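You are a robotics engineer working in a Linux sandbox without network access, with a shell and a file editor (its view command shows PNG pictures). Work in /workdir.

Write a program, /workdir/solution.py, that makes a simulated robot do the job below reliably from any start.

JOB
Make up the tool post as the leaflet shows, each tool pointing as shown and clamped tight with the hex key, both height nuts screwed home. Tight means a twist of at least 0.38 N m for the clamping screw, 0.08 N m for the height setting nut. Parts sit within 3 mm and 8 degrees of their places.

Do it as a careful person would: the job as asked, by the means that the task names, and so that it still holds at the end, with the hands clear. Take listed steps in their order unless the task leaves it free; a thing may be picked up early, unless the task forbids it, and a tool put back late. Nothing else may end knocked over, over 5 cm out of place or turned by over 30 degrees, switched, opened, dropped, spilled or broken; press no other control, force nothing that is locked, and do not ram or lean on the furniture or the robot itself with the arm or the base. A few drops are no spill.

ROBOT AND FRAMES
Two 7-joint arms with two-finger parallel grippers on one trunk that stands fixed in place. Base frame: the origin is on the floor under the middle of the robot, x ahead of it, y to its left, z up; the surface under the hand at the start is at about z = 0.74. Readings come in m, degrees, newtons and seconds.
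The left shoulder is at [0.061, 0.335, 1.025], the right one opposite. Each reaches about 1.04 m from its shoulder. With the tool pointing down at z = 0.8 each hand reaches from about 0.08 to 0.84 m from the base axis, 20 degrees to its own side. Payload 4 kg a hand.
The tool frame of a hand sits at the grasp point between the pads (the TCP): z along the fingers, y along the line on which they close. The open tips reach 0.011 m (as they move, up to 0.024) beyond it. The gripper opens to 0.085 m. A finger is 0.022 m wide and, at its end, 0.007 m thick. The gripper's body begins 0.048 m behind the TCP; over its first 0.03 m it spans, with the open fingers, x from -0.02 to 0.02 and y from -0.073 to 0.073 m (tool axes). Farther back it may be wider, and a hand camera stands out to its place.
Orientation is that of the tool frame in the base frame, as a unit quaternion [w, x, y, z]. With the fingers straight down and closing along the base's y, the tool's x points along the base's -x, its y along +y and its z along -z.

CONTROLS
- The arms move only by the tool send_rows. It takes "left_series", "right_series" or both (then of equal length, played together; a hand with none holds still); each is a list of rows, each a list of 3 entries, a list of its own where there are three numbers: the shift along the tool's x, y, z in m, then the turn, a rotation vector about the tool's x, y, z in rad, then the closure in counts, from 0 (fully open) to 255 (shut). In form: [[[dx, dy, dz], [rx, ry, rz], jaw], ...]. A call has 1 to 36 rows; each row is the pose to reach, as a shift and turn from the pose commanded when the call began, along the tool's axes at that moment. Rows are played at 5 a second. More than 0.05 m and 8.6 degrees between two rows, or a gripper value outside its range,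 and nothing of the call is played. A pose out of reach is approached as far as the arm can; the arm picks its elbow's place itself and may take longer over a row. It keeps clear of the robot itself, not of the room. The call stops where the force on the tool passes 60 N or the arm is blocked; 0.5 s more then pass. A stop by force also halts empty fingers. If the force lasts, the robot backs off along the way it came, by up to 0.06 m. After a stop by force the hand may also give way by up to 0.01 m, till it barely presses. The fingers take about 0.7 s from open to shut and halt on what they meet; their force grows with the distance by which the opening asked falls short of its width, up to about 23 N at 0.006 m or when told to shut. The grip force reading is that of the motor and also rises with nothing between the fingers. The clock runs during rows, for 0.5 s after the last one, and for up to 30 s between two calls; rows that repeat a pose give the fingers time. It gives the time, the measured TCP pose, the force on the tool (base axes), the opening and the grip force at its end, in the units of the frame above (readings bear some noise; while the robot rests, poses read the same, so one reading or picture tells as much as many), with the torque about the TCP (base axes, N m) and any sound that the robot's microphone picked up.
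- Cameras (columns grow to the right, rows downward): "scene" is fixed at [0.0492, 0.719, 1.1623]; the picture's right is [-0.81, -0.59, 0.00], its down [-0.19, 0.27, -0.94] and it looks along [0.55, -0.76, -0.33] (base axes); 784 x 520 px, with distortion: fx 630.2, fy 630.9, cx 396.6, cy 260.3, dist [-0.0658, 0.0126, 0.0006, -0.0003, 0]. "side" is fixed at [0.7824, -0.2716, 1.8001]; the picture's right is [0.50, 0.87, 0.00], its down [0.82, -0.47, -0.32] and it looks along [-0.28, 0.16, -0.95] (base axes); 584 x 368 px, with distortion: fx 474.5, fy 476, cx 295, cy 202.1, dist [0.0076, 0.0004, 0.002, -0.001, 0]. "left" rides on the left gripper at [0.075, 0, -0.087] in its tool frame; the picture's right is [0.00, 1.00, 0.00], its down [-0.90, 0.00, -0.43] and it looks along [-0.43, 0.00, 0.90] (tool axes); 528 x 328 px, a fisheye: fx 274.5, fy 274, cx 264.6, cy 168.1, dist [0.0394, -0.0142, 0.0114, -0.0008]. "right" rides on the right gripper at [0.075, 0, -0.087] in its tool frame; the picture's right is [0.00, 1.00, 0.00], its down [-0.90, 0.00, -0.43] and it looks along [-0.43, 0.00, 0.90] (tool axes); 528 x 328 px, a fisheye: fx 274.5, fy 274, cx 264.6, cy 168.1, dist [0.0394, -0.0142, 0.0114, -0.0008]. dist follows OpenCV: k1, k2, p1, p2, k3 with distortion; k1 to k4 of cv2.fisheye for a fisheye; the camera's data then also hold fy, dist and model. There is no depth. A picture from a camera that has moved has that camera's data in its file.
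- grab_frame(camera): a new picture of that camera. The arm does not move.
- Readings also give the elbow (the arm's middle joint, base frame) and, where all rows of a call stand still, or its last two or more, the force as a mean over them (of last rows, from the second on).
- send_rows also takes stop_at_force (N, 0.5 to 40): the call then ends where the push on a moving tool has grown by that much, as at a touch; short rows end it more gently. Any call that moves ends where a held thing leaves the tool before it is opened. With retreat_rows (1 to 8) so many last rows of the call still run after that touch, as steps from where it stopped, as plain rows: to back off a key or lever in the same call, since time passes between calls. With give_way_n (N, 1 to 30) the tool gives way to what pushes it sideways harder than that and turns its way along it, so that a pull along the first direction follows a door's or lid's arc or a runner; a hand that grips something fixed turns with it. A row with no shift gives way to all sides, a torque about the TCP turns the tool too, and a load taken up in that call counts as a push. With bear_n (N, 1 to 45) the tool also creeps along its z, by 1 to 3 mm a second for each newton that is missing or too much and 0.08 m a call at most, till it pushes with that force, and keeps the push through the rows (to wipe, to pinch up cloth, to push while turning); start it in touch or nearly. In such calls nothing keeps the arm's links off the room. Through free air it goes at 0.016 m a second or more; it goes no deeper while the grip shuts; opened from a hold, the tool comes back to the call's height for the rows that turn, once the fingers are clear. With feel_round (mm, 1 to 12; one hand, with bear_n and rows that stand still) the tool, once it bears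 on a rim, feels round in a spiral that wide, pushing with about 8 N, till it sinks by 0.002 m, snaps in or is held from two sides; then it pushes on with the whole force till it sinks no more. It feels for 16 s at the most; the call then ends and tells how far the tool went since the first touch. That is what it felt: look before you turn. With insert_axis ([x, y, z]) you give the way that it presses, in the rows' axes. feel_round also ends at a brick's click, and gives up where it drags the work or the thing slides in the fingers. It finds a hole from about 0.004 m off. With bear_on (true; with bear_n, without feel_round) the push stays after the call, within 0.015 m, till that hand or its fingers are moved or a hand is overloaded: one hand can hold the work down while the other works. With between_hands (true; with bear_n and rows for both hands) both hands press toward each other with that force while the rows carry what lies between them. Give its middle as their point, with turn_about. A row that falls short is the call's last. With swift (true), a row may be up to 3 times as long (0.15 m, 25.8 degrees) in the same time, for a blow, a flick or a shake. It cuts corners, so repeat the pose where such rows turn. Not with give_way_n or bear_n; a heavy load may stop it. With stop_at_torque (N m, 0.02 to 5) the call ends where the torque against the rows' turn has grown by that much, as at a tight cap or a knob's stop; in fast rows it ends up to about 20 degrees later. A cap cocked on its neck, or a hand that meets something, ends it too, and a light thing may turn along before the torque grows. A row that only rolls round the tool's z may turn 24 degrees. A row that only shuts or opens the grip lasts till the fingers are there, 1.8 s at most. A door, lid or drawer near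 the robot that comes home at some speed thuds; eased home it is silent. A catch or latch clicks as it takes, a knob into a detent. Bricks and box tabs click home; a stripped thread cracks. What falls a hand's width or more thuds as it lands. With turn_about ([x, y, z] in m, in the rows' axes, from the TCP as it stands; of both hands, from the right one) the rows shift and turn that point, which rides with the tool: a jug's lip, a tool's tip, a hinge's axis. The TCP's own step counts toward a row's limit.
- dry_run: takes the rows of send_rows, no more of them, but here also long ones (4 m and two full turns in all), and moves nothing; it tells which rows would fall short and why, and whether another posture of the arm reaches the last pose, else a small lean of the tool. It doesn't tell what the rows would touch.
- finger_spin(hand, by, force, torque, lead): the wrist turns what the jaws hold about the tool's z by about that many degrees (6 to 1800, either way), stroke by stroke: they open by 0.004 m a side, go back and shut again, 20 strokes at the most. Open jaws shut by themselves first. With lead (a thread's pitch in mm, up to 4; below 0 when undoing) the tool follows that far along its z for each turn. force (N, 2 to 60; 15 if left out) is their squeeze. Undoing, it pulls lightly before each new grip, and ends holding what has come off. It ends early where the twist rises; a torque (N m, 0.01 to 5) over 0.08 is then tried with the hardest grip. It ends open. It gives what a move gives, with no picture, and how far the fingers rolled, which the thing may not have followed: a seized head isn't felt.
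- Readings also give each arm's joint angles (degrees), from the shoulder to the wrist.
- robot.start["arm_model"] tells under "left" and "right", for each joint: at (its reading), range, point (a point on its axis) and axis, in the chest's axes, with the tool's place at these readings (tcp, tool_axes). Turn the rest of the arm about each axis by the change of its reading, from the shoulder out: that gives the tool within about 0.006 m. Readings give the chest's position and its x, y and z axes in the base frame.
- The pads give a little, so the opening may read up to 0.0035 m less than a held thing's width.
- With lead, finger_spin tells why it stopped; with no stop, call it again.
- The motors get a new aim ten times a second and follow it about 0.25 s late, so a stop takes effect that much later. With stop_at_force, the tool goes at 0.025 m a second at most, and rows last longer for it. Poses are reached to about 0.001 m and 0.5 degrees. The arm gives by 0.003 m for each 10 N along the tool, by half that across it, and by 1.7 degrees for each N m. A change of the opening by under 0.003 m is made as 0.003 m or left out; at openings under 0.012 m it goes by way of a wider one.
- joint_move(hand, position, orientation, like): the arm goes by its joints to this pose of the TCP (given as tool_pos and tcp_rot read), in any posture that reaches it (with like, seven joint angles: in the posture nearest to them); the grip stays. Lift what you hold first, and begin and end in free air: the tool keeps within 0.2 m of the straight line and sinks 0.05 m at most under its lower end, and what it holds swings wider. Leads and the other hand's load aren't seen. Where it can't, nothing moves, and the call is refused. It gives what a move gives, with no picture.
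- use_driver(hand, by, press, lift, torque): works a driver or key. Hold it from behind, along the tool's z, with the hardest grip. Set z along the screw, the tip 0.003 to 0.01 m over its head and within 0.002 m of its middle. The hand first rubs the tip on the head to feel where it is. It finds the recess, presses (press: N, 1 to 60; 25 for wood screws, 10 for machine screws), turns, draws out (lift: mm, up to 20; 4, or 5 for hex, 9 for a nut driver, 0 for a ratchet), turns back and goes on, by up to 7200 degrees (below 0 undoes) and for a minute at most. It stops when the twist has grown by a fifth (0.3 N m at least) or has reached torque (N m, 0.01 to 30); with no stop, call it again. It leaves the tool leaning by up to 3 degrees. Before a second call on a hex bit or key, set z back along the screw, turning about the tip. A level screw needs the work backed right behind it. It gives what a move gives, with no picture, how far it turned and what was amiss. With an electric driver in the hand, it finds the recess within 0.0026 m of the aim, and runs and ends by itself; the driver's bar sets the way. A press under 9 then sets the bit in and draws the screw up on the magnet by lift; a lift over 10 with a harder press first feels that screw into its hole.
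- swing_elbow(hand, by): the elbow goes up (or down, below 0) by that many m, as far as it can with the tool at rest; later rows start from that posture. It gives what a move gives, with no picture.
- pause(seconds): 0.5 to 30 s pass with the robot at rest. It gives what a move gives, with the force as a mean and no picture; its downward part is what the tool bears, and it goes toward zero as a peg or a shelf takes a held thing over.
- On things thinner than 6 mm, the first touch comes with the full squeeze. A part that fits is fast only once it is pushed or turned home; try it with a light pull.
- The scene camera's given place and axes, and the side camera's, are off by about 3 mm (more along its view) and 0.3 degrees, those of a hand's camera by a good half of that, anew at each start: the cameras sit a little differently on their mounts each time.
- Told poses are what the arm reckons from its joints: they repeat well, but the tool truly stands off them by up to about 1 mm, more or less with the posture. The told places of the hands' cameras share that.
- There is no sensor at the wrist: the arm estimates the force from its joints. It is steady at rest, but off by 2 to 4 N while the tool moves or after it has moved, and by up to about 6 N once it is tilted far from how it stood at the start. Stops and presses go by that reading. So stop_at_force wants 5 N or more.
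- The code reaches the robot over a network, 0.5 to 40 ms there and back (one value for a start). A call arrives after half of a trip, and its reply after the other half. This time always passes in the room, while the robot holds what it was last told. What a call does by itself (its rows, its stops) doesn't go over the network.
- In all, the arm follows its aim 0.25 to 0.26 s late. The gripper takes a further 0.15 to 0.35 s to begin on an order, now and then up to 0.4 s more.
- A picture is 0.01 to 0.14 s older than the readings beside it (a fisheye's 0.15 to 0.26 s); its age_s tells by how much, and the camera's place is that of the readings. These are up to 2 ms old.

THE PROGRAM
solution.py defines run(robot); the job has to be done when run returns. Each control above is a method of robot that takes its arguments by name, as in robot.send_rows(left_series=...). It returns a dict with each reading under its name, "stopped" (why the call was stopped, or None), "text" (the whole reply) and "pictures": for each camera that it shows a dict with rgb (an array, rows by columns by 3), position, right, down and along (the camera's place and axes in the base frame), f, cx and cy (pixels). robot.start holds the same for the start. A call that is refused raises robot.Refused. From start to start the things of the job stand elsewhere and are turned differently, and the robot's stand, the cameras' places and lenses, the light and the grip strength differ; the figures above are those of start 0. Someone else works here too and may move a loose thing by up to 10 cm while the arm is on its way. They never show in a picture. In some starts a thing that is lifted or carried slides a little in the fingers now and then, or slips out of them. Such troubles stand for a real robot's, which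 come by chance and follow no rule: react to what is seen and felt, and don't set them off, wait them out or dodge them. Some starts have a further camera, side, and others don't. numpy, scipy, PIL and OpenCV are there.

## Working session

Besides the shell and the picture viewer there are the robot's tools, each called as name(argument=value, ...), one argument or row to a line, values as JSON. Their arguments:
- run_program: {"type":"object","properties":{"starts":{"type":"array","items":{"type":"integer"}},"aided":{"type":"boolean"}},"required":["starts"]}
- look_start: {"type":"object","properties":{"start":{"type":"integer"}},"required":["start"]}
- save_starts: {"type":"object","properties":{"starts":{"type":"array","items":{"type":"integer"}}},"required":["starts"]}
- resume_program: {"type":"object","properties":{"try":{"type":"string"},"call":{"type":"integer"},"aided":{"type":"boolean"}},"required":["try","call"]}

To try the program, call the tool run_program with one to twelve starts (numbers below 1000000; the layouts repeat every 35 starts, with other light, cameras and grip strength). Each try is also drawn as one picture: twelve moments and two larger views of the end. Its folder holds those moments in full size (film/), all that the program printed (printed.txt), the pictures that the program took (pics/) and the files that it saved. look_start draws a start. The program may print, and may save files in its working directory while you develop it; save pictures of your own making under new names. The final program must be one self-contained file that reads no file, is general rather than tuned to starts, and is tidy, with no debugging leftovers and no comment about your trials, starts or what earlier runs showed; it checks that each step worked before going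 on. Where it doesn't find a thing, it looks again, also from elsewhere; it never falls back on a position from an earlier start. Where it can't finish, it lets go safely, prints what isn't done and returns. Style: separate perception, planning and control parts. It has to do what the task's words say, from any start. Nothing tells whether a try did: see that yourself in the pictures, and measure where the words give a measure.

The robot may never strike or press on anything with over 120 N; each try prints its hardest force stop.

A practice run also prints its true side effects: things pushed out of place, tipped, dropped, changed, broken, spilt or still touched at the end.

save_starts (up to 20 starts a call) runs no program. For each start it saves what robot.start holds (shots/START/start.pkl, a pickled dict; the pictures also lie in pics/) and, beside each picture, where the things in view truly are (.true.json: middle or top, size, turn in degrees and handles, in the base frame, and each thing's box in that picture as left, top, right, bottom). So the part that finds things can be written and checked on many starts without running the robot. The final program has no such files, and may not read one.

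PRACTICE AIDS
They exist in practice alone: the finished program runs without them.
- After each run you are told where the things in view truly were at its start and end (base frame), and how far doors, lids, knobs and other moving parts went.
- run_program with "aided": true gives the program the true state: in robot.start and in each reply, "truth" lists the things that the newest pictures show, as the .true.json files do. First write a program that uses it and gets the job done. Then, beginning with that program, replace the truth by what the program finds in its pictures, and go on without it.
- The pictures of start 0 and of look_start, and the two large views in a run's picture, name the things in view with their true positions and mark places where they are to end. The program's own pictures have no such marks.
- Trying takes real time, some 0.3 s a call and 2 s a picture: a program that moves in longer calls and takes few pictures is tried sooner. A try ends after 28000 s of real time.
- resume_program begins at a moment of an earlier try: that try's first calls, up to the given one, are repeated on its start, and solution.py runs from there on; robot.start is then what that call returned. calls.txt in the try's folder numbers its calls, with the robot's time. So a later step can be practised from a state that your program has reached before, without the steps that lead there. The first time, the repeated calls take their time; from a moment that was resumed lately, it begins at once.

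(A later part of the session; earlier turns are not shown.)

```bash
cd /workdir && cat src/84_key.py src/70_crew.py
```

```text
KEY_DOWN = pose(rotation=rot(Y, 90)) @ pose([-0.0327, 0, -0.0917])    # the key, standing on its short end
SOCKET_DEPTH, LEVER = 0.0047, 0.055
TIGHT = 0.7    # N m on the key; well over what is asked for, as the arm feels it only roughly


class Tightener(Fitter):
    """Work with the hex key."""

    key_used = False

    def head(self, seat):
        return apply(self.place(seat), 0.028 * Z)

    def key_poses(self, seat, height):
        return [pose(self.head(seat) + height * Z, rot(Z, yaw)) @ KEY_DOWN for yaw in range(0, 360, 15)]

    def can_drive(self, arm, seat, shift=0.0):
        return arm.reach.slack(pose(self.head(seat) + 0.065 * Z + shift, DOWN)) > 0.011

    def take_key(self, arm, seat):
        key = self.spare(KEYS, self.head(seat))
        if self.other(arm).held is key and self.other(arm).grasp is GRASPS[KEYS][0]:
            self.return_key()
        if not self.key_used:
            self.inspect(self.arm_near(key.middle), key)
            self.world.note_key_home(key)
            self.key_used = True
        self.bring(key, Goal(self.key_poses(seat, 0.005), fitting_leads(KEYS), 0.015 * Z, arm))

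    def return_key(self):
        key, home = self.spare(KEYS, self.world.block.middle), self.world.key_home

        def at_home():
            return np.linalg.norm(apply(key.T - home, KEY.corners), axis=1).max() < 0.025

        if key not in self.loose() or not at_home():
            step = self.bring(key, Goal([home], resting_leads(KEYS)))
            self.put_down(step.arm, step.T)
        self.inspect(self.arm_near(key.middle), key)
        if not at_home():
            raise Trouble('the key does not lie in its place')

    def tighten(self, seat):
        """Each screw falls to the arm that is nearer to the block if that one reaches it, so the key seldom changes hands."""
        arm = self.arm_near(self.world.home[:3, 3])
        if not all(self.can_drive(arm, s) for s in SCREW_SEATS if s.side == seat.side):
            arm = self.arm_near(self.head(seat))
        self.take_key(arm, seat)
        key, axis = arm.held, self.engage(arm, seat)
        arm.glide(turned(arm.T, rot(Z, 4), axis), turn=2, rest=2)
        self.stand_key(arm, axis)
        tool = key.T @ arm.grasp.T
        self.grip_key(arm, key, turned(tool, rot(tool[:3, 1], -math.degrees(LEVER / 0.27)), axis + 0.3 * Z))
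        twist = self.wrench(arm, axis)
        self.stand_key(arm, axis)
        self.withdraw_key(arm, key, axis)
        if twist < TIGHT:
            raise Trouble('the key did not get the screw tight')

    def aim_key(self, arm, seat):
        """Find a screw's head and the key's tip by sight, and their heights by a touch on the head's rim.

        Gives the head, and the tip in the tool frame. Two pictures a quarter turn apart show how far the camera is off.
        """
        tools = [T @ arm.grasp.T for T in self.key_poses(seat, 0.02)]
        tool, views = tools[np.argmin(abs(arm.reach.posture(tools)[2] + 20))], []
        for turn in (0, 90):
            self.go(arm, turned(tool, rot(Z, turn), tool[:3, 3]))
            views.append(arm.look())
        self.sight(views[1])
        heads = [find_head(view, self.place(seat)) for view in views]
        if heads[0] is None or heads[1] is None:
            raise Trouble('the screw is not to be seen')
        tip = find_key_tip(views, apply(inverse(arm.grasp.T) @ inverse(KEY_DOWN), np.zeros(3)))
        if tip is not None and arm.width < arm.grasp.width + 0.0008:
            error = np.r_[np.linalg.solve((views[1].tool - views[0].tool)[:2, :2], (heads[1] - heads[0])[:2]), 0]
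            head, tip = heads[1] - arm.T[:3, :3] @ error, tip - error
            rim = shifted(arm.T, head + 0.004 * arm.T[:3, 1] - apply(arm.T, tip))
            arm.glide(shifted(rim, 0.008 * Z), step=0.006)
            arm.push(shifted(rim, -0.007 * Z), 5, step=0.002)
            longer, ray = (arm.T - rim)[2, 3], tip - CAMERA[:3, 3]
            note('rim', longer / MM, 'error', error / MM, (head - self.head(seat)) / MM, (tip + longer * ray / ray[2]) / MM)
            arm.move(0.002 * Z)
            if abs(longer) < 0.005:
                return head, tip + longer * ray / ray[2]
        arm.move(0.02 * Z)
        self.set_down(arm)

    def engage(self, arm, seat):
        """Press the key's short end on a screw and roll it, in widening circles, until it sinks in; gives the head.

        Each lap ends with a little way back, which frees a key that has caught in the mouth of the socket.
        """
        head, tip = self.aim_key(arm, seat)
        start = shifted(arm.T, head - apply(arm.T, tip))
        for height in (0.002, 0.0003):
            arm.glide(shifted(start, height * Z), step=0.002, rest=1)
        width = arm.width
        for lap in range(23):
            aim = shifted(start, (arm.T - start)[2, 3] * Z)
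            radius = (0.6 + 0.4 * (lap // 8)) * MM
            arm.play([shifted(turned(aim, rot(Z, -8 * lap - turn), head), radius * level(60 * k + 25 * lap) * (k < 12))
                      for k, turn in enumerate([*range(1, 13), 10, 8])], bear_n=5)
            sunk = head - apply(arm.T, tip)
            note('lap', lap, sunk / MM, arm.force, arm.width / MM, arm.reading('moment')[2])
            if arm.width > width + 0.0005:
                arm.glide(turned(arm.T, rot(Z, 12), head), turn=2)
                break
            if sunk[2] > 0.002:
                return head
        arm.move(0.02 * Z, step=0.004)
        raise Trouble('the key did not get into the screw')

    def stand_key(self, arm, axis):
        """Let go of the key, which stays standing in its screw."""
        key = arm.held
        key.T = pose(axis - SOCKET_DEPTH * Z, rot(Z, heading(np.cross(arm.T[:3, 1], -Z)))) @ KEY_DOWN
        arm.release()

    def grip_key(self, arm, key, tool):
        arm.glide(tool, step=0.01, rest=2)
        taken = arm.take(key, GRASPS[KEYS][0])
        note('key grip', arm.width / MM, arm.force)
        if not taken:
            arm.release()
            arm.move(0.03 * Z)
            raise Missing(key)

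    def withdraw_key(self, arm, key, axis):
        """See how the key leans in its screw, take it squarely by the bend again, and draw it out."""
        arm.move(0.025 * Z)
        tip, across = axis - SOCKET_DEPTH * Z, key.T[:3, 1]
        views = [view for sign in BOTH for view in self.close_views(arm, key.middle, 1, 0.16, unit(sign * across + 0.3 * Z))]
        fits = [Part(KEYS, turned(key.T, rot(Z, yaw) @ rot(across, lean), tip)) for yaw in (-6, 0, 6) for lean in (0, -4)]
        for fit in fits:
            refit(fit, views, 1.5, 2, self.world.bodies([key]), (6, 4, 2.5, 1.5))
        best = max(fits, key=lambda fit: fit.match)
        note('standing', (apply(best.T @ inverse(KEY_DOWN), np.zeros(3)) - tip) / MM, np.degrees(rotvec((inverse(key.T) @ best.T)[:3, :3])), best.match, view=views[0], bodies=[best])
        key.T, tip = best.T, apply(best.T @ inverse(KEY_DOWN), np.zeros(3))
        if best.match < KEYS.seen:
            raise Missing(key)
        tool = key.T @ GRASPS[KEYS][0].T
        tool = turned(tool, spin(swing(tool[:3, 1], tool[:3, 1] * [1, 1, 0])), tool[:3, 3])
        self.go(arm, shifted(tool, 0.03 * Z), 0.018)
        self.grip_key(arm, key, tool)
        arm.grip = arm.first_grip = inverse(arm.grasp.T)
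        arm.glide(turned(arm.T, spin(swing(arm.T[:3, 2], -Z)), tip), turn=1.5)
        for turn in (0, 3, -6, 3):
            arm.glide(turned(arm.T, rot(Z, turn), tip), turn=2)
            if not arm.move(0.012 * Z, step=0.002, stop_at_force=9):
                break
        arm.move(0.012 * Z)

    def wrench(self, arm, axis):
        """Turn the key by its long arm until the screw holds against it; gives the twist that was felt."""
        start, width, idle = arm.T, arm.width, arm.force
        for turn in range(2, 76, 2):
            arm.glide(turned(start, rot(Z, -turn), axis), turn=1.5, rest=2)
            pried = np.clip((arm.width - width) / 0.0015, 0, 1)
            twist = np.cross(arm.T[:3, 3] - axis, arm.force - idle)[2] + pried * 0.018 * arm.reading('grasp_force')
            note('wrench', turn, twist, arm.force - idle, arm.width / MM, arm.reading('moment')[2])
            if twist > TIGHT or arm.roll > 172 or np.linalg.norm((arm.force - idle)[:2]) > 18:
                break
        for _ in range(8):
            arm.glide(turned(arm.T, rot(Z, 3), axis), turn=2, rest=2)
            note('ease', np.cross(arm.T[:3, 3] - axis, arm.force - idle)[2], arm.force - idle, arm.width / MM)
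            if np.cross(arm.T[:3, 3] - axis, arm.force - idle)[2] < 0.12:
                break
        return twist


class Scout:
    """Both arms and what they know: moving about freely, and looking for things."""

    def __init__(self, robot):
        readings = dict(robot.start)
        self.robot, self.arms = robot, [Arm(robot, side, readings) for side in ('left', 'right')]
        self.world, self.searches = World(BENCH), 0

    def other(self, arm):
        return self.arms[arm is self.arms[0]]

    def arm_near(self, point):
        return self.arms[bool(point[1] < 0)]

    def terrain(self, but=()):
        return Terrain(self.world.obstacles([*but, *(arm.held for arm in self.arms)]), BENCH, self.world.front)

    def park(self, arm):
        """Take a hand aside, and turn its arm over if the shoulder is bent the awkward way."""
        if np.abs(arm.T - arm.stand).max() > 0.02:
            arm.travel(arm.stand, self.terrain())
        joints = arm.reading('joint angles')
        if joints[1] < -3 or abs(joints[0]) > 120:
            arm.untangle()

    def go(self, arm, goal, width=None):
        """Bring one hand to a pose, with the other out of its way."""
        self.park(self.other(arm))
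        arm.travel(goal, self.terrain(), width)

    def view_from(self, arm, choices):
        """A picture from the easiest of some poses, given with their costs; None if none is within reach."""
        width = None if arm.held else 0.08
        terrain, load = self.terrain(), load_of(arm, width)
        costs = arm.reach.strain([T for T, _ in choices]) + [cost for _, cost in choices]
        for k in np.argsort(costs)[:np.isfinite(costs).sum()]:
            T = choices[k][0]
            if terrain.gap(apply(T, load), 12) > 0.015 and plan_route(arm, T, terrain, width):
                self.go(arm, T, width)
                return arm.look()
        return None

    def close_views(self, arm, target, count, distance=0.17, facing=None):
        """Pictures of one spot from places well apart; with `facing`, from that side of it."""
        poses = [(camera_pose(target, azimuth, dip, distance + more), abs(dip - 68) / 60 + 25 * more)
                 for azimuth in range(0, 360, 20) for dip in (45, 55, 65, 75, 90, 105, 120) for more in (0, 0.025, 0.06)]
        if facing is not None:
            poses = [(T, cost + 6 * max(0.0, 0.6 + (T @ CAMERA)[:3, 2] @ facing)) for T, cost in poses]
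        views = []
        for _ in range(count):
            turns = abs(arm.reach.posture([T for T, _ in poses])[2] - arm.roll) / 400
            repeats = [sum(3 * max(0, 1 - np.linalg.norm((T @ CAMERA)[:3, 3] - view.eye) / 0.09) for view in views)
                       for T, _ in poses]
            view = self.view_from(arm, [(T, cost + turn + repeat) for (T, cost), turn, repeat in zip(poses, turns, repeats)])
            views += [view] if view else []
        return views

    def overhead_views(self, arm, spots, height):
        views = [self.view_from(arm, [(camera_pose([x, y, BENCH], azimuth, dip, height), abs(dip - 90) / 30 + (azimuth != 180))
                                      for azimuth in (180, 90, 270, 0) for dip in (60, 75, 90, 100, 110, 120)])
                 for x, y in spots]
        return [view for view in views if view]

    def sweep(self, arm, middle, height=0.28):
        """Pictures from above of the arm's half of the bench."""
        ys = [middle[1] + arm.sign * (0.065 + 0.13 * k) for k in range(4)]
        return self.overhead_views(arm, [(middle[0] - 0.15 + 0.03 * (-1) ** k, y) for k, y in enumerate(ys[::-1])]
                                   + [(middle[0] + 0.05 - 0.03 * (-1) ** k, y) for k, y in enumerate(ys)], height)

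    def survey(self):
        """Find the block, the cameras' true seats, the fixtures and the loose parts."""
        world = self.world = World(BENCH)
        for arm in self.arms:
            self.park(arm)
        pictures = [View(picture) for picture in self.robot.start['pictures'].values()]
        middle = spot_block(pictures, BENCH)
        if middle is None:
            middle = spot_block([view for arm in self.arms for view in self.overhead_views(
                arm, [(x, arm.sign * 0.1) for x in (0.5, 0.62)], 0.42)], BENCH)
        if middle is None:
            raise Trouble('the block is not to be seen')
        middle += 0.012 * X
        world.block, world.leaflet = Body(BLOCK, pose(middle)), Body(LEAFLET, pose(middle + 0.1 * X))
        views, rounds = [], []
        for arm in self.arms:
            arm.mount = np.eye(4)
            views += self.sweep(arm, middle)
            rounds.append([self.view_from(arm, [
                (camera_pose(middle + 0.06 * Z, azimuth + aside, dip, 0.2), abs(aside) / 100 + abs(dip - 70) / 100)
                for dip in (65, 75, 85, 95, 105) for aside in (0, -20, 20)]) for azimuth in (70, 140, 220, 290)])
        if not world.find_block(views, middle):
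            raise Trouble('the block is not to be seen')
        for arm, round_ in zip(self.arms, rounds):
            own = [view for view in views if view.arm is arm]
            arm.mount = calibrate(world.block, [view for view in round_ if view] + best_views(own, world.block, 2))
            for view in own:
                view.T = view.told @ arm.mount
        world.home = world.block.T
        world.find_fixtures(views)
        world.parts = world.find_parts(world.lacking(), views, *world.bounds())
        for key in (part for part in world.parts if part.kind is KEYS):
            world.note_key_home(key)
        note('survey', {k.name: n for k, n in world.lacking().items() if n}, len(world.fixtures), world.block.T[:3, 3] / MM)

    def loose(self):
        return [part for part in self.world.parts if not part.seat and all(arm.held is not part for arm in self.arms)]

    def look_over(self, views, low, high):
        """Between two corners, forget the loose parts that the views do not show, and look for all that are lacking."""
        world = self.world
        for body in world.fixtures:
            if between(body.middle, low, high):
                world.follow_fixture(body, views)
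        for part in self.loose():
            others = world.bodies([part])
            if between(part.middle, low, high) and agreement(part, best_views(views, part, 4, others), others)[0] < 0.8 * part.kind.seen:
                note('gone', part.kind.name, part.middle / MM)
                world.parts.remove(part)
        found = world.find_parts(world.lacking(), views, low, high)
        world.parts += found
        note('found', [(p.kind.name, p.middle / MM, round(p.match, 2)) for p in found], {k.name: n for k, n in world.lacking().items() if n})

    def search_near(self, point, radius):
        arm = self.arm_near(point)
        spots = [(point + radius / 2 * level(a))[:2] for a in (45, 135, 225, 315)]
        views = self.overhead_views(arm, spots, 0.16 + radius / 2)
        views += self.close_views(arm, np.r_[point[:2], BENCH], 2, 0.16 + radius / 2)
        self.look_over(views, point - radius, point + radius)

    def search_block(self):
        """Look for lacking parts on top of the block, from other places each time."""
        self.searches += 1
        world, middle = self.world, self.world.block.T[:3, 3]
        spots = [(middle + 0.075 * level(137 * self.searches + 72 * k) - 0.015 * X)[:2] for k in range(5)]
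        found = world.find_parts_on_block(world.lacking(), self.overhead_views(self.arm_near(middle), spots, 0.27))
        world.parts += found
        note('found on block', [(p.kind.name, p.middle / MM, round(p.match, 2)) for p in found])

    def search_all(self):
        """Look over the whole bench again, each time from other places."""
        self.searches += 1
        middle = self.world.home[:3, 3] + 0.04 * level(137 * self.searches)
        self.look_over([view for arm in self.arms for view in self.sweep(arm, middle, 0.23)], *self.world.bounds())

    def look_for(self, part, everywhere):
        """Look for a missing part about its last place. A fitted one that is nowhere else is to be checked again."""
        world = self.world
        known = [p for p in world.parts if p is not part]
        world.parts = list(known)

        def finds():
            return [p for p in self.loose() if p.kind is part.kind and p not in known]

        try:
            self.search_near(part.middle, 0.13)
            if not finds() and not part.seat and np.linalg.norm((part.middle - world.block.middle)[:2]) < 0.16:
                self.search_block()
            if everywhere and not finds():
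                self.search_all()
            for found in finds():
                if np.linalg.norm(found.middle - part.middle) < 0.008:
                    found.failures = part.failures
                if part.seat:
                    self.inspect(self.arm_near(found.middle), found)
        finally:
            if part.seat and not any(found.views for found in finds()):
                world.parts = [p for p in world.parts if p not in finds()] + [part]

    def inspect(self, arm, part):
        """Fit a part to close views; a tool whose insert does not show in them is looked at from both sides too."""
        views, others = self.close_views(arm, part.middle, 2), self.world.bodies([part])
        before = part.middle    # dev
        locate(part, views, others, BENCH)
        if part.kind is TOOLS and part.match > TOOLS.seen and insert_shows(part, views, others) < 0.7:
            across = unit(np.cross(part.T[:3, 0], Z))
            views += [view for sign in BOTH for view in self.close_views(arm, part.middle, 1, facing=sign * across)]
            settle_tool(part, views, others)
            refine(part, views, others, BENCH)
        note('inspect', part.kind.name, (part.middle - before) / MM, part.match, view=views[0], bodies=[part])
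        if part.match < part.kind.seen:
            raise Missing(part)
        part.views = views

    def sight(self, view):
        """Take the block's place afresh from a picture by the hand that is to work on it."""
        before = self.world.block.T    # dev
        found = self.world.track_block(view)
        note('block', (self.world.block.T - before)[:3, 3] / MM, self.world.block.match, view=view, bodies=[self.world.block, *self.world.parts])
        if not found:
            self.find_block_again(self.world.block.T[:3, 3])
            raise Trouble('the block was not where it had been')

    def find_block_again(self, point):
        arm = self.arm_near(point)
        views = self.overhead_views(arm, [(point + [x, y, 0])[:2] for x in (-0.09, 0) for y in (-0.06, 0.06)], 0.3)
        point = spot_block(views, BENCH)
        if point is None or not self.world.find_block(views, point):
            raise Trouble('the block is not to be seen')
```

```bash
cd /workdir && cat devhooks.py; cat src/35_world.py; cat t70.py; cat t61.py | head -60
```

```text
import pickle, time, os, re
np.set_printoptions(precision=2, suppress=True, linewidth=200)
_call = Arm.call
import builtins
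LOG = None
def print(*a, **k):
    global LOG
    if 'dev.py' in __import__('sys').argv[0] or __import__('os').getcwd() == '/workdir': return builtins.print(*a, **k)
    LOG = LOG or open('log.txt', 'w')
    k['flush'] = True; builtins.print(*a, **k, file=LOG)
    if isinstance(a[0], str) and not a[0].startswith((' ', '==')): builtins.print(CALLS[0], *[str(v)[:150] for v in a], flush=True)
def verdict(job):
    if job.world.home is None or 'truth' not in job.robot.start: return
    seen = {}
    for arm in job.arms:
        try: views = job.close_views(arm, job.world.block.middle, 1, 0.26)
        except Trouble: continue
        for v in views:
            for t in v.truth or []: seen[t['name'], tuple(np.round(t['centre'], 2))] = t
    job.let_be()
    block = [t for t in seen.values() if 'block' in t['name']]
    spindles = [t for t in seen.values() if 'spindle' in t['name'] and abs(t['centre'][2] - 0.81) < 0.01]
    B = job.world.block.T
    if block: B = pose([*block[0]['centre'][:2], BENCH], B[:3, :3])
    elif len(spindles) == 2: B = pose([*np.mean([t['centre'][:2] for t in spindles], 0), BENCH], B[:3, :3])
    out = []
    for seat in SEATS[2:]:
        c = apply(B @ seat.T, seat.kind.shape.corners); c = (c.min(0) + c.max(0)) / 2
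        ts = [t for t in seen.values() if seat.kind.name in t['name'] and ('holder' in t['name']) == (seat.kind is HOLDERS) and 'board' not in t['name']]
        t = min(ts, key=lambda t: np.linalg.norm(t['centre'] - c), default=None)
        if t is None: out.append(seat.name[4:] + ' unseen'); continue
        d = (t['centre'] - c) @ B[:3, :3] / MM
        turn = 0 if seat.kind.round else min(abs(wrap(t['yaw'] - heading((B @ T)[:3, 0]) - {TOOLS: 90}.get(seat.kind, 0))) for T in seat.poses) if seat.kind is not SPINDLES else abs((t['yaw'] - heading(B[:3, 0])) % 60 - 30)
        if np.linalg.norm(d) > 2.2 or turn > 5 or t['tilt'] > 3: out.append('%s %s turn %d tilt %d' % (seat.name[4:], np.round(d, 1), turn, t['tilt']))
    print('VERDICT', 'fine' if not out else out, 'wall', round(time.time() - T0))
SHOTS = []
CALLS = [0]
T0 = time.time()
def look(self, name=''):
    r = self.robot.grab_frame(camera=self.side); pic = r['pictures'][self.side]
    CALLS[0] += 1
    pickle.dump({'pic': pic, 'side': self.side, 'T': self.T, 'width': self.width, 'name': name, 'mount': self.mount}, open('s%04d.pkl' % CALLS[0], 'wb'))
    v = self.view(pic); v.number = CALLS[0]; v.truth = r.get('truth')
    return v
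def call(self, control, **a):
    CALLS[0] += 1
    try:
        return _call(self, control, **a)
    except Trouble as e:
        if 'refused' in str(e): CALLS[0] -= 1
        raise
    finally:
        r = self.readings
        ex = [l for l in r['text'].split('\n') if l and not l.startswith(('left_', 'right_', 'chest', 't:')) and 'joints allow' not in l]
        ex = [l.split('; the commanded')[0].replace('the force on the tool changed by as much as was asked', 'force') for l in ex]
        if ex: print('  #', CALLS[0], r.get('t'), control, ex, self.force)
Arm.look, Arm.call = look, call
GLOBALS = {'block': BLOCK, 'rest': REST, 'leaflet': LEAFLET, 'L': BOARDS[1], 'R': BOARDS[-1], **{'shape ' + k.name: k.shape for k in KINDS}, **{'kind ' + k.name: k for k in KINDS},
           **{s.name: s for s in SEATS}, **{f'grasp {k.name} {i}': g for k in KINDS for i, g in enumerate(GRASPS[k])}}
CLASSES = {c.__name__: c for c in (Job, Arm, World, Body, Part, Reach)}
def save(job, name, step=None):
    ids = {id(v): k for k, v in GLOBALS.items()}; ids[id(job.robot)] = 'robot'; ids.update({id(c): 'class ' + n for n, c in CLASSES.items()}); ids[id(job.arms[0].readings)] = 'readings'
    class P(pickle.Pickler):
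        def persistent_id(self, o): return 'view' if isinstance(o, View) else ids.get(id(o))
    with open(name + '.state', 'wb') as f: P(f).dump((job, CALLS[0], step, {k: v for k, v in job.arms[0].readings.items() if k not in ('pictures', 'truth')}))
def restore(robot, path):
    readings = {}
    class U(pickle.Unpickler):
        def persistent_load(self, k): return {'robot': robot, 'view': None, 'readings': readings}[k] if k in ('robot', 'view', 'readings') else CLASSES[k[6:]] if k.startswith('class ') else GLOBALS[k]
    job, CALLS[0], step, old = U(open('/workdir/runs/' + path + '.state', 'rb')).load()
    readings.update(old)
    if robot: readings.update(robot.start)
    for p in job.world.parts: p.views = []
    job.step = step
    for a in job.arms: a.stand = pose([0.42, a.sign * 0.52, 1.05], rot(Z, a.sign * 130) @ DOWN)
    if not hasattr(job.world, 'key_home'): job.world.key_home = getattr(job, 'key_home', None); job.key_used = job.world.key_home is not None
    return job
def resume(robot, path, last=None):
    job = restore(robot, path)
    names = [n for n, _ in job.steps()]
    if last:
        steps = job.steps()[:names.index(last) + 1]; job.steps = lambda: steps
    job.carry_out(names.index(job.step))
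    if not last: verdict(job)
def show(view, bodies, name, half=None, size=400):
    uv = view.project(apply(bodies[0].T, bodies[0].shape.corners)); c = (uv.min(0) + uv.max(0)) / 2; h = half or max((uv.max(0) - uv.min(0)).max() / 2 * 1.5, 30)
    s = size / 2 / h; M = np.array([[s, 0, size / 2 - s * c[0]], [0, s, size / 2 - s * c[1]]])
    im = cv2.warpAffine(view.rgb[:, :, ::-1].copy(), M, (size, size), flags=cv2.INTER_CUBIC); im = (255 * (im / 255.) ** 0.7).astype(np.uint8)
    for b in bodies[:1] + [b for b in bodies[1:] if np.linalg.norm(b.middle - bodies[0].middle) < 0.12]:
        t = Trace(b, view, 2, [o for o in bodies if o is not b])
        for p, k in zip(t.pixels, t.match()): cv2.circle(im, tuple(np.round((s * (p - c) + size / 2) * 16).astype(int).tolist()), 14, (0, int(255 * k), int(255 * (1 - k))), -1, cv2.LINE_AA, 4)
    cv2.putText(im, '%d %s' % (CALLS[0], name), (3, 14), 0, 0.5, (0, 255, 255), 1)
    cv2.imwrite('o%04d_%s.jpg' % (CALLS[0], name.replace(' ', '_')), im)
def desc(steps): return ' | '.join('%s %s g%d tilt%d'%(s.action,s.arm.side[0],[k for k in GRASPS.values() if s.grasp in k][0].index(s.grasp),angle((s.T@s.grasp.T)[:3,2],-Z))+(' @%s'%np.round(s.T[:3,3],2) if s.action in('put','pass') else '') for s in steps)
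def note(name, *values, view=None, bodies=(), steps=None, job=None):
    if job:
        drift(job)
        print('==', CALLS[0], *values, 't', job.arms[0].readings['t'], 'wall', round(time.time() - T0), 'cpu', round(time.process_time()), flush=True)
        steps = vars(job).pop('steps', None)
        if values[0] in dict(job.steps()): save(job, 'c%04d' % CALLS[0], values[0])
        if steps: job.steps = steps
        return
    if view is not None and getattr(view, 'truth', None) and name != 'block':
        b = bodies[0]; c = apply(b.T, b.shape.corners); c = (c.min(0) + c.max(0)) / 2
        ts = [t for t in view.truth if {'ends': 'tool'}.get(b.shape.name, b.shape.name) in t['name'] and ('holder' in t['name']) == (b.shape.name == 'holder') and 'board' not in t['name']]
        if ts:
            t = min(ts, key=lambda t: np.linalg.norm(t['centre'] - c))
            values = (*values, 'TRUE', (t['centre'] - c) / MM, 'yaw', t['yaw'], round(heading(b.T[:3, 0])), 'tilt', t['tilt'], round(angle(b.T[:3, 2], Z), 1))
    print('  ', CALLS[0], name, *[round(float(v), 2) if isinstance(v, (float, np.floating)) else v for v in values], desc(steps) if steps else '', flush=True)
    if view is not None: show(view, bodies, name)
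def truth(arm, name, radius=0.12):
    r = arm.robot.grab_frame(camera=arm.side); CALLS[0] += 1
    for t in r.get('truth') or []:
        if name in t['name'] and np.linalg.norm(np.array(t['centre'][:2]) - arm.T[:2, 3]) < radius: print('   truth', t['name'], t['centre'], t['yaw'], t['tilt'])
def nearest(w, kind, xy):
    return min((p for p in w.parts if p.kind is kind), key=lambda p: np.linalg.norm(p.middle[:2] - xy))
def rel(crew, T): return (inverse(crew.world.block.T) @ T)[:3, 3] / MM
def at(crew, x, y, z, yaw=0): return crew.world.block.T @ pose(np.array([x, y, z]) * MM, rot(Z, yaw))
DRIFT = {}
def drift(job, label=''):
    if job.world.home is None or 'truth' not in job.robot.start: return
    seen = job.robot.grab_frame(camera='scene').get('truth') or []; CALLS[0] += 1
    block = [t for t in seen if 'block' in t['name']]
    if not block: return
    B = pose([*block[0]['centre'][:2], BENCH], job.world.block.T[:3, :3]); out = []
    now = {'block': np.r_[(B - job.world.home)[:3, 3] / MM, block[0]['yaw']]}
    for part in job.world.parts:
        seat = part.seat
        if not seat: continue
        c = apply(B @ seat.T, seat.kind.shape.corners); c = (c.min(0) + c.max(0)) / 2
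        ts = [t for t in seen if seat.kind.name in t['name'] and ('holder' in t['name']) == (seat.kind is HOLDERS) and 'board' not in t['name']]
        t = min(ts, key=lambda t: np.linalg.norm(t['centre'] - c), default=None)
        if t is None or np.linalg.norm(t['centre'] - c) > 0.03: continue
        turn = 0 if seat.kind.round else (t['yaw'] - block[0]['yaw'] + 30) % 60 - 30 if seat.kind is SPINDLES else (t['yaw'] - block[0]['yaw'] + 45) % 90 - 45
        now[seat.name[4:]] = np.r_[(t['centre'] - c) @ B[:3, :3] / MM, turn]
        if k not in DRIFT or abs(v - DRIFT[k])[:3].max() > 0.7 or abs(v - DRIFT[k])[3] > 1.5:
            DRIFT[k] = v; out.append('%s %s' % (k, np.round(v, 1)))
    if out: print('  ', CALLS[0], 'DRIFT', label, '; '.join(out))
FORCE = False


class World:
    """What is known of the bench and the things on it."""

    def __init__(self, bench):
        self.bench, self.front = bench, None
        self.block, self.leaflet, self.fixtures, self.parts = None, None, [], []
        self.home = None        # where the block stood at first
        self.key_home = None    # where the key belongs

    def lacking(self):
        return {kind: kind.count - sum(part.kind is kind for part in self.parts) for kind in KINDS}

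    def bounds(self):
        """The corners of the part of the bench that belongs to the job."""
        return self.home[:3, 3] - [0.3, 0.55, 0], self.home[:3, 3] + [0.26, 0.55, 0]

    def move_block(self, T):
        for part in self.parts:
            if part.seat:
                part.T = T @ inverse(self.block.T) @ part.T
        self.block.T = T

    def track_block(self, view):
        """Follow small moves of the block; tells whether the picture shows it."""
        block = Body(BLOCK, self.block.T)
        refit(block, [view], (2, 2, 0.01), (0.01, 0.01, 1), self.parts, (6, 4, 2.5, 1.5), slack=0.2)
        self.block.match = block.match
        if block.match > 0.45:
            self.move_block(block.T)
        return block.match > 0.45

    @property
    def rest(self):
        return next((body for body in self.fixtures if body.shape is REST), None)

    def note_key_home(self, key):
        """Take the key's pose as its place, unless it has left its rest since it was first seen."""
        if self.key_home is None or self.rest is None or np.linalg.norm(key.middle - self.rest.middle) < 0.028:
            self.key_home = key.T

    def bodies(self, but=()):
        return [b for b in (self.block, *self.fixtures, *self.parts) if b and b not in but]

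    def obstacles(self, but=()):
        return self.bodies(but) + ([self.leaflet, Body(LEAFLET_STAND, self.leaflet.T)] if self.leaflet else [])

    def blind_areas(self):
        """The leaflet and the floor before the bench, where no part is to be looked for."""
        areas = [np.array([(self.front + 0.003 - x, y, self.bench) for x, y in ((0, -1), (0, 1), (0.4, 1), (0.4, -1))])]
        if self.leaflet:
            areas.append(apply(self.leaflet.T, [up * LEAFLET_UP + y * Y for up, y in (
                (-0.002, -0.218), (-0.002, 0.218), (0.3, 0.218), (0.3, -0.218))]))
        return areas

    def around(self, offset, half):
        """Cells of the bench about a spot given from the block."""
        cells = self.block.T[:3, 3] + offset + grid_points((-half, half), (-half, half), 0.003, 0).reshape(-1, 3)
        cells[:, 2] = self.bench
        return cells

    def find_block(self, views, near):
        relief = Relief(views, self.bench, near - 0.16, near + 0.16)
        cells = near + grid_points((-0.04, 0.04), (-0.04, 0.04), 0.002, 0).reshape(-1, 3)
        block = find_fixture(relief, views, BLOCK, cells, range(-30, 31))
        if block:
            self.move_block(shifted(block.T, (self.block.T - block.T)[2, 3] * Z))
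        return block is not None

    def find_fixtures(self, views):
        middle = self.block.T[:3, 3]
        relief = Relief(views, self.bench, middle - [0.33, 0.45, 0], middle + [0.2, 0.45, 0], 15)
        self.front = relief.front_edge(middle[0] - 0.2)
        boards = [find_fixture(relief, views, BOARDS[side], self.around([-0.05, side * 0.245, 0], 0.07), range(-25, 26),
                               [self.block]) for side in BOTH]
        self.fixtures = [board for board in boards if board]
        cells = relief.cells([BOARD_TOP], WOOD, -1)
        cells = cells[(cells[:, 0] > self.front) & outside(cells, self.bodies(), 0.02)]
        rest = find_fixture(relief, views, REST, cells, range(180), self.bodies()) if len(cells) else None
        self.fixtures += [rest] if rest else []
        relief = Relief(views, self.bench, middle - [0, 0.33, 0], middle + [0.35, 0.33, 0])
        self.leaflet = find_fixture(relief, views, LEAFLET, self.around([0.17, 0, 0], 0.1), range(-25, 26), self.bodies())

    def follow_fixture(self, body, views):
        """Take a fixture's place afresh from the views, also if it has been moved."""
        others, middle, yaw = self.bodies([body]), body.T[:3, 3], round(heading(body.T[:3, 0]))
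        refit(body, best_views(views, body, 5), (1.5, 1.5, 0.01), (0.01, 0.01, 1), others, (7, 4, 2.5, 1.5))
        if body.match < 0.55:
            cells = middle + grid_points((-0.1, 0.1), (-0.1, 0.1), 0.003, 0).reshape(-1, 3)
            found = find_fixture(Relief(views, self.bench, middle - 0.25, middle + 0.25, 15), views, body.shape, cells,
                                 range(yaw - 25, yaw + 26), others)
            note('fixture', body.match, found and (found.match, (found.T - body.T)[:3, 3] / MM))
            if found and found.match > body.match + 0.1:
                body.T = found.T

    def find_parts(self, wanted, views, low, high, but=()):
        return find_parts(wanted, views, self.bodies(but), self.bench, np.maximum(low[:2], [self.front, -1]), high,
                          self.blind_areas())

    def find_parts_on_block(self, wanted, views):
        middle, half = self.block.T[:3, 3], np.array([0.1, 0.14, 0])
        return find_parts(wanted, views, self.bodies(), self.bench + (BLOCK_TOP - BOARD_TOP + 0.4) * MM, middle - half,
                          middle + half, tops=(BLOCK, HOLDER, TOOL))


def calibrate(block, views):
    """Fit the block and the camera's seat on the hand to views of the block from several sides."""
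    block_moves, seat = Freedom(block.T, (5, 5, 0.7), (0.1, 0.1, 3)), Freedom(None, (1.5, 1.5, 2.5), 0.3)
    adjust([Link(block, view, [block_moves], [seat, Freedom(None, 0.3, 0.03)]) for view in views], (7, 5, 3, 2, 1.5))
    return seat.local
exec(open('/workdir/t34.py').read())
for run, st, kind, ns in (('048_start19','c1153',KEYS,(1140,1144)),('048_start19','c1170',KEYS,(1174,1178)),('048_start20','c0306',TOOLS,(307,314))):
    job=restore(None,run+'/'+st); w=job.world
    views=allshots(run,*ns); print([v.side for v in views], len(views))
    part=min((p for p in w.parts if p.kind is kind), key=lambda p: np.linalg.norm(p.middle-views[-1].eye))
    t=time.process_time(); locate(part,views[-2:],w.bodies([part]),BENCH)
    c=apply(part.T,part.shape.corners); print(run,(c.min(0)+c.max(0))/2*1e3,part.match,angle(part.T[:3,2],Z),angle(part.T[:3,1],Z),time.process_time()-t)
    for k,v in enumerate(views[-2:]): CALLS[0]=ns[0]+k; show(v,[part],'t')
    if kind is KEYS:
        job.key_used=True
        P=Planner(job.arms, job.terrain([part]), part, Goal(job.key_poses(SCREW_SEATS[3],0.005), fitting_leads(KEYS), 0.015*Z, job.arms[0]), job.rests_for(part)); c,s=P.solve(); print(c,desc(s))
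    else:
        why(job,part,Goal([job.place(SEATS[6])],{g:l for g,l in fitting_leads(TOOLS).items() if g.point[0]<0}))
exec(open('/workdir/t34.py').read())
import sys
job=restore(None,'047_start8/'+sorted(os.path.basename(f)[:-6] for f in glob.glob('runs/047_start8/*.state'))[2])
w=job.world; w.parts=[]
print(w.block.T[:3,3],[b.middle for b in w.fixtures])
block=w.block.T
def goal_for(seat):
    k=seat.kind; leads=fitting_leads(k); h=0
    via={PLUNGERS:0.017*seat.side*Y,SPINDLES:0.035*Z,HOLDERS:0.047*Z,TOOLS:np.array([32, seat.side * 8, 63]) * MM,SCREWS:0.017*Z,NUTS:0.013*Z}[k]
    if k is TOOLS: leads={g:l for g,l in leads.items() if g.point[0]*-seat.side>0}
    h={SCREWS:SCREW_SINK+MM,NUTS:NUT_SINK}.get(k,0)
    return Goal([shifted(block@T,h*Z) for T in seat.poses],leads,block[:3,:3]@via)
rng=np.random.default_rng(0)
extra={TOOLS:[rot(X,90),rot(X,180),rot(X,-90)],HOLDERS:[rot(X,-90)],SCREWS:[],NUTS:[],SPINDLES:[],PLUNGERS:[]}
for k in KINDS:
    if k is KEYS: continue
    for R,leaning_ in [(s.rotation,s.leaning) for s in k.stances]+[(R,False) for R in extra[k]]:
        out=[]
        for i in range(4):
            seat=[s for s in SEATS if s.kind is k][-(i%2)]
            part=Part(k,np.eye(4)); w.parts=[]
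            spots=job.free_spots(part); spot=spots[rng.integers(min(6,len(spots)))]
            part.T=shifted(resting(k.shape,rot(Z,rng.uniform(0,360))@R,0),spot); w.parts=[part]
            c,s=Planner(job.arms, job.terrain([part]), part, goal_for(seat), job.rests_for(part)).solve()
            out.append('%.1f/%d'%(c,len(s)))
        print(k.name,np.round(np.degrees(rotvec(R))),leaning_,out,flush=True)
```

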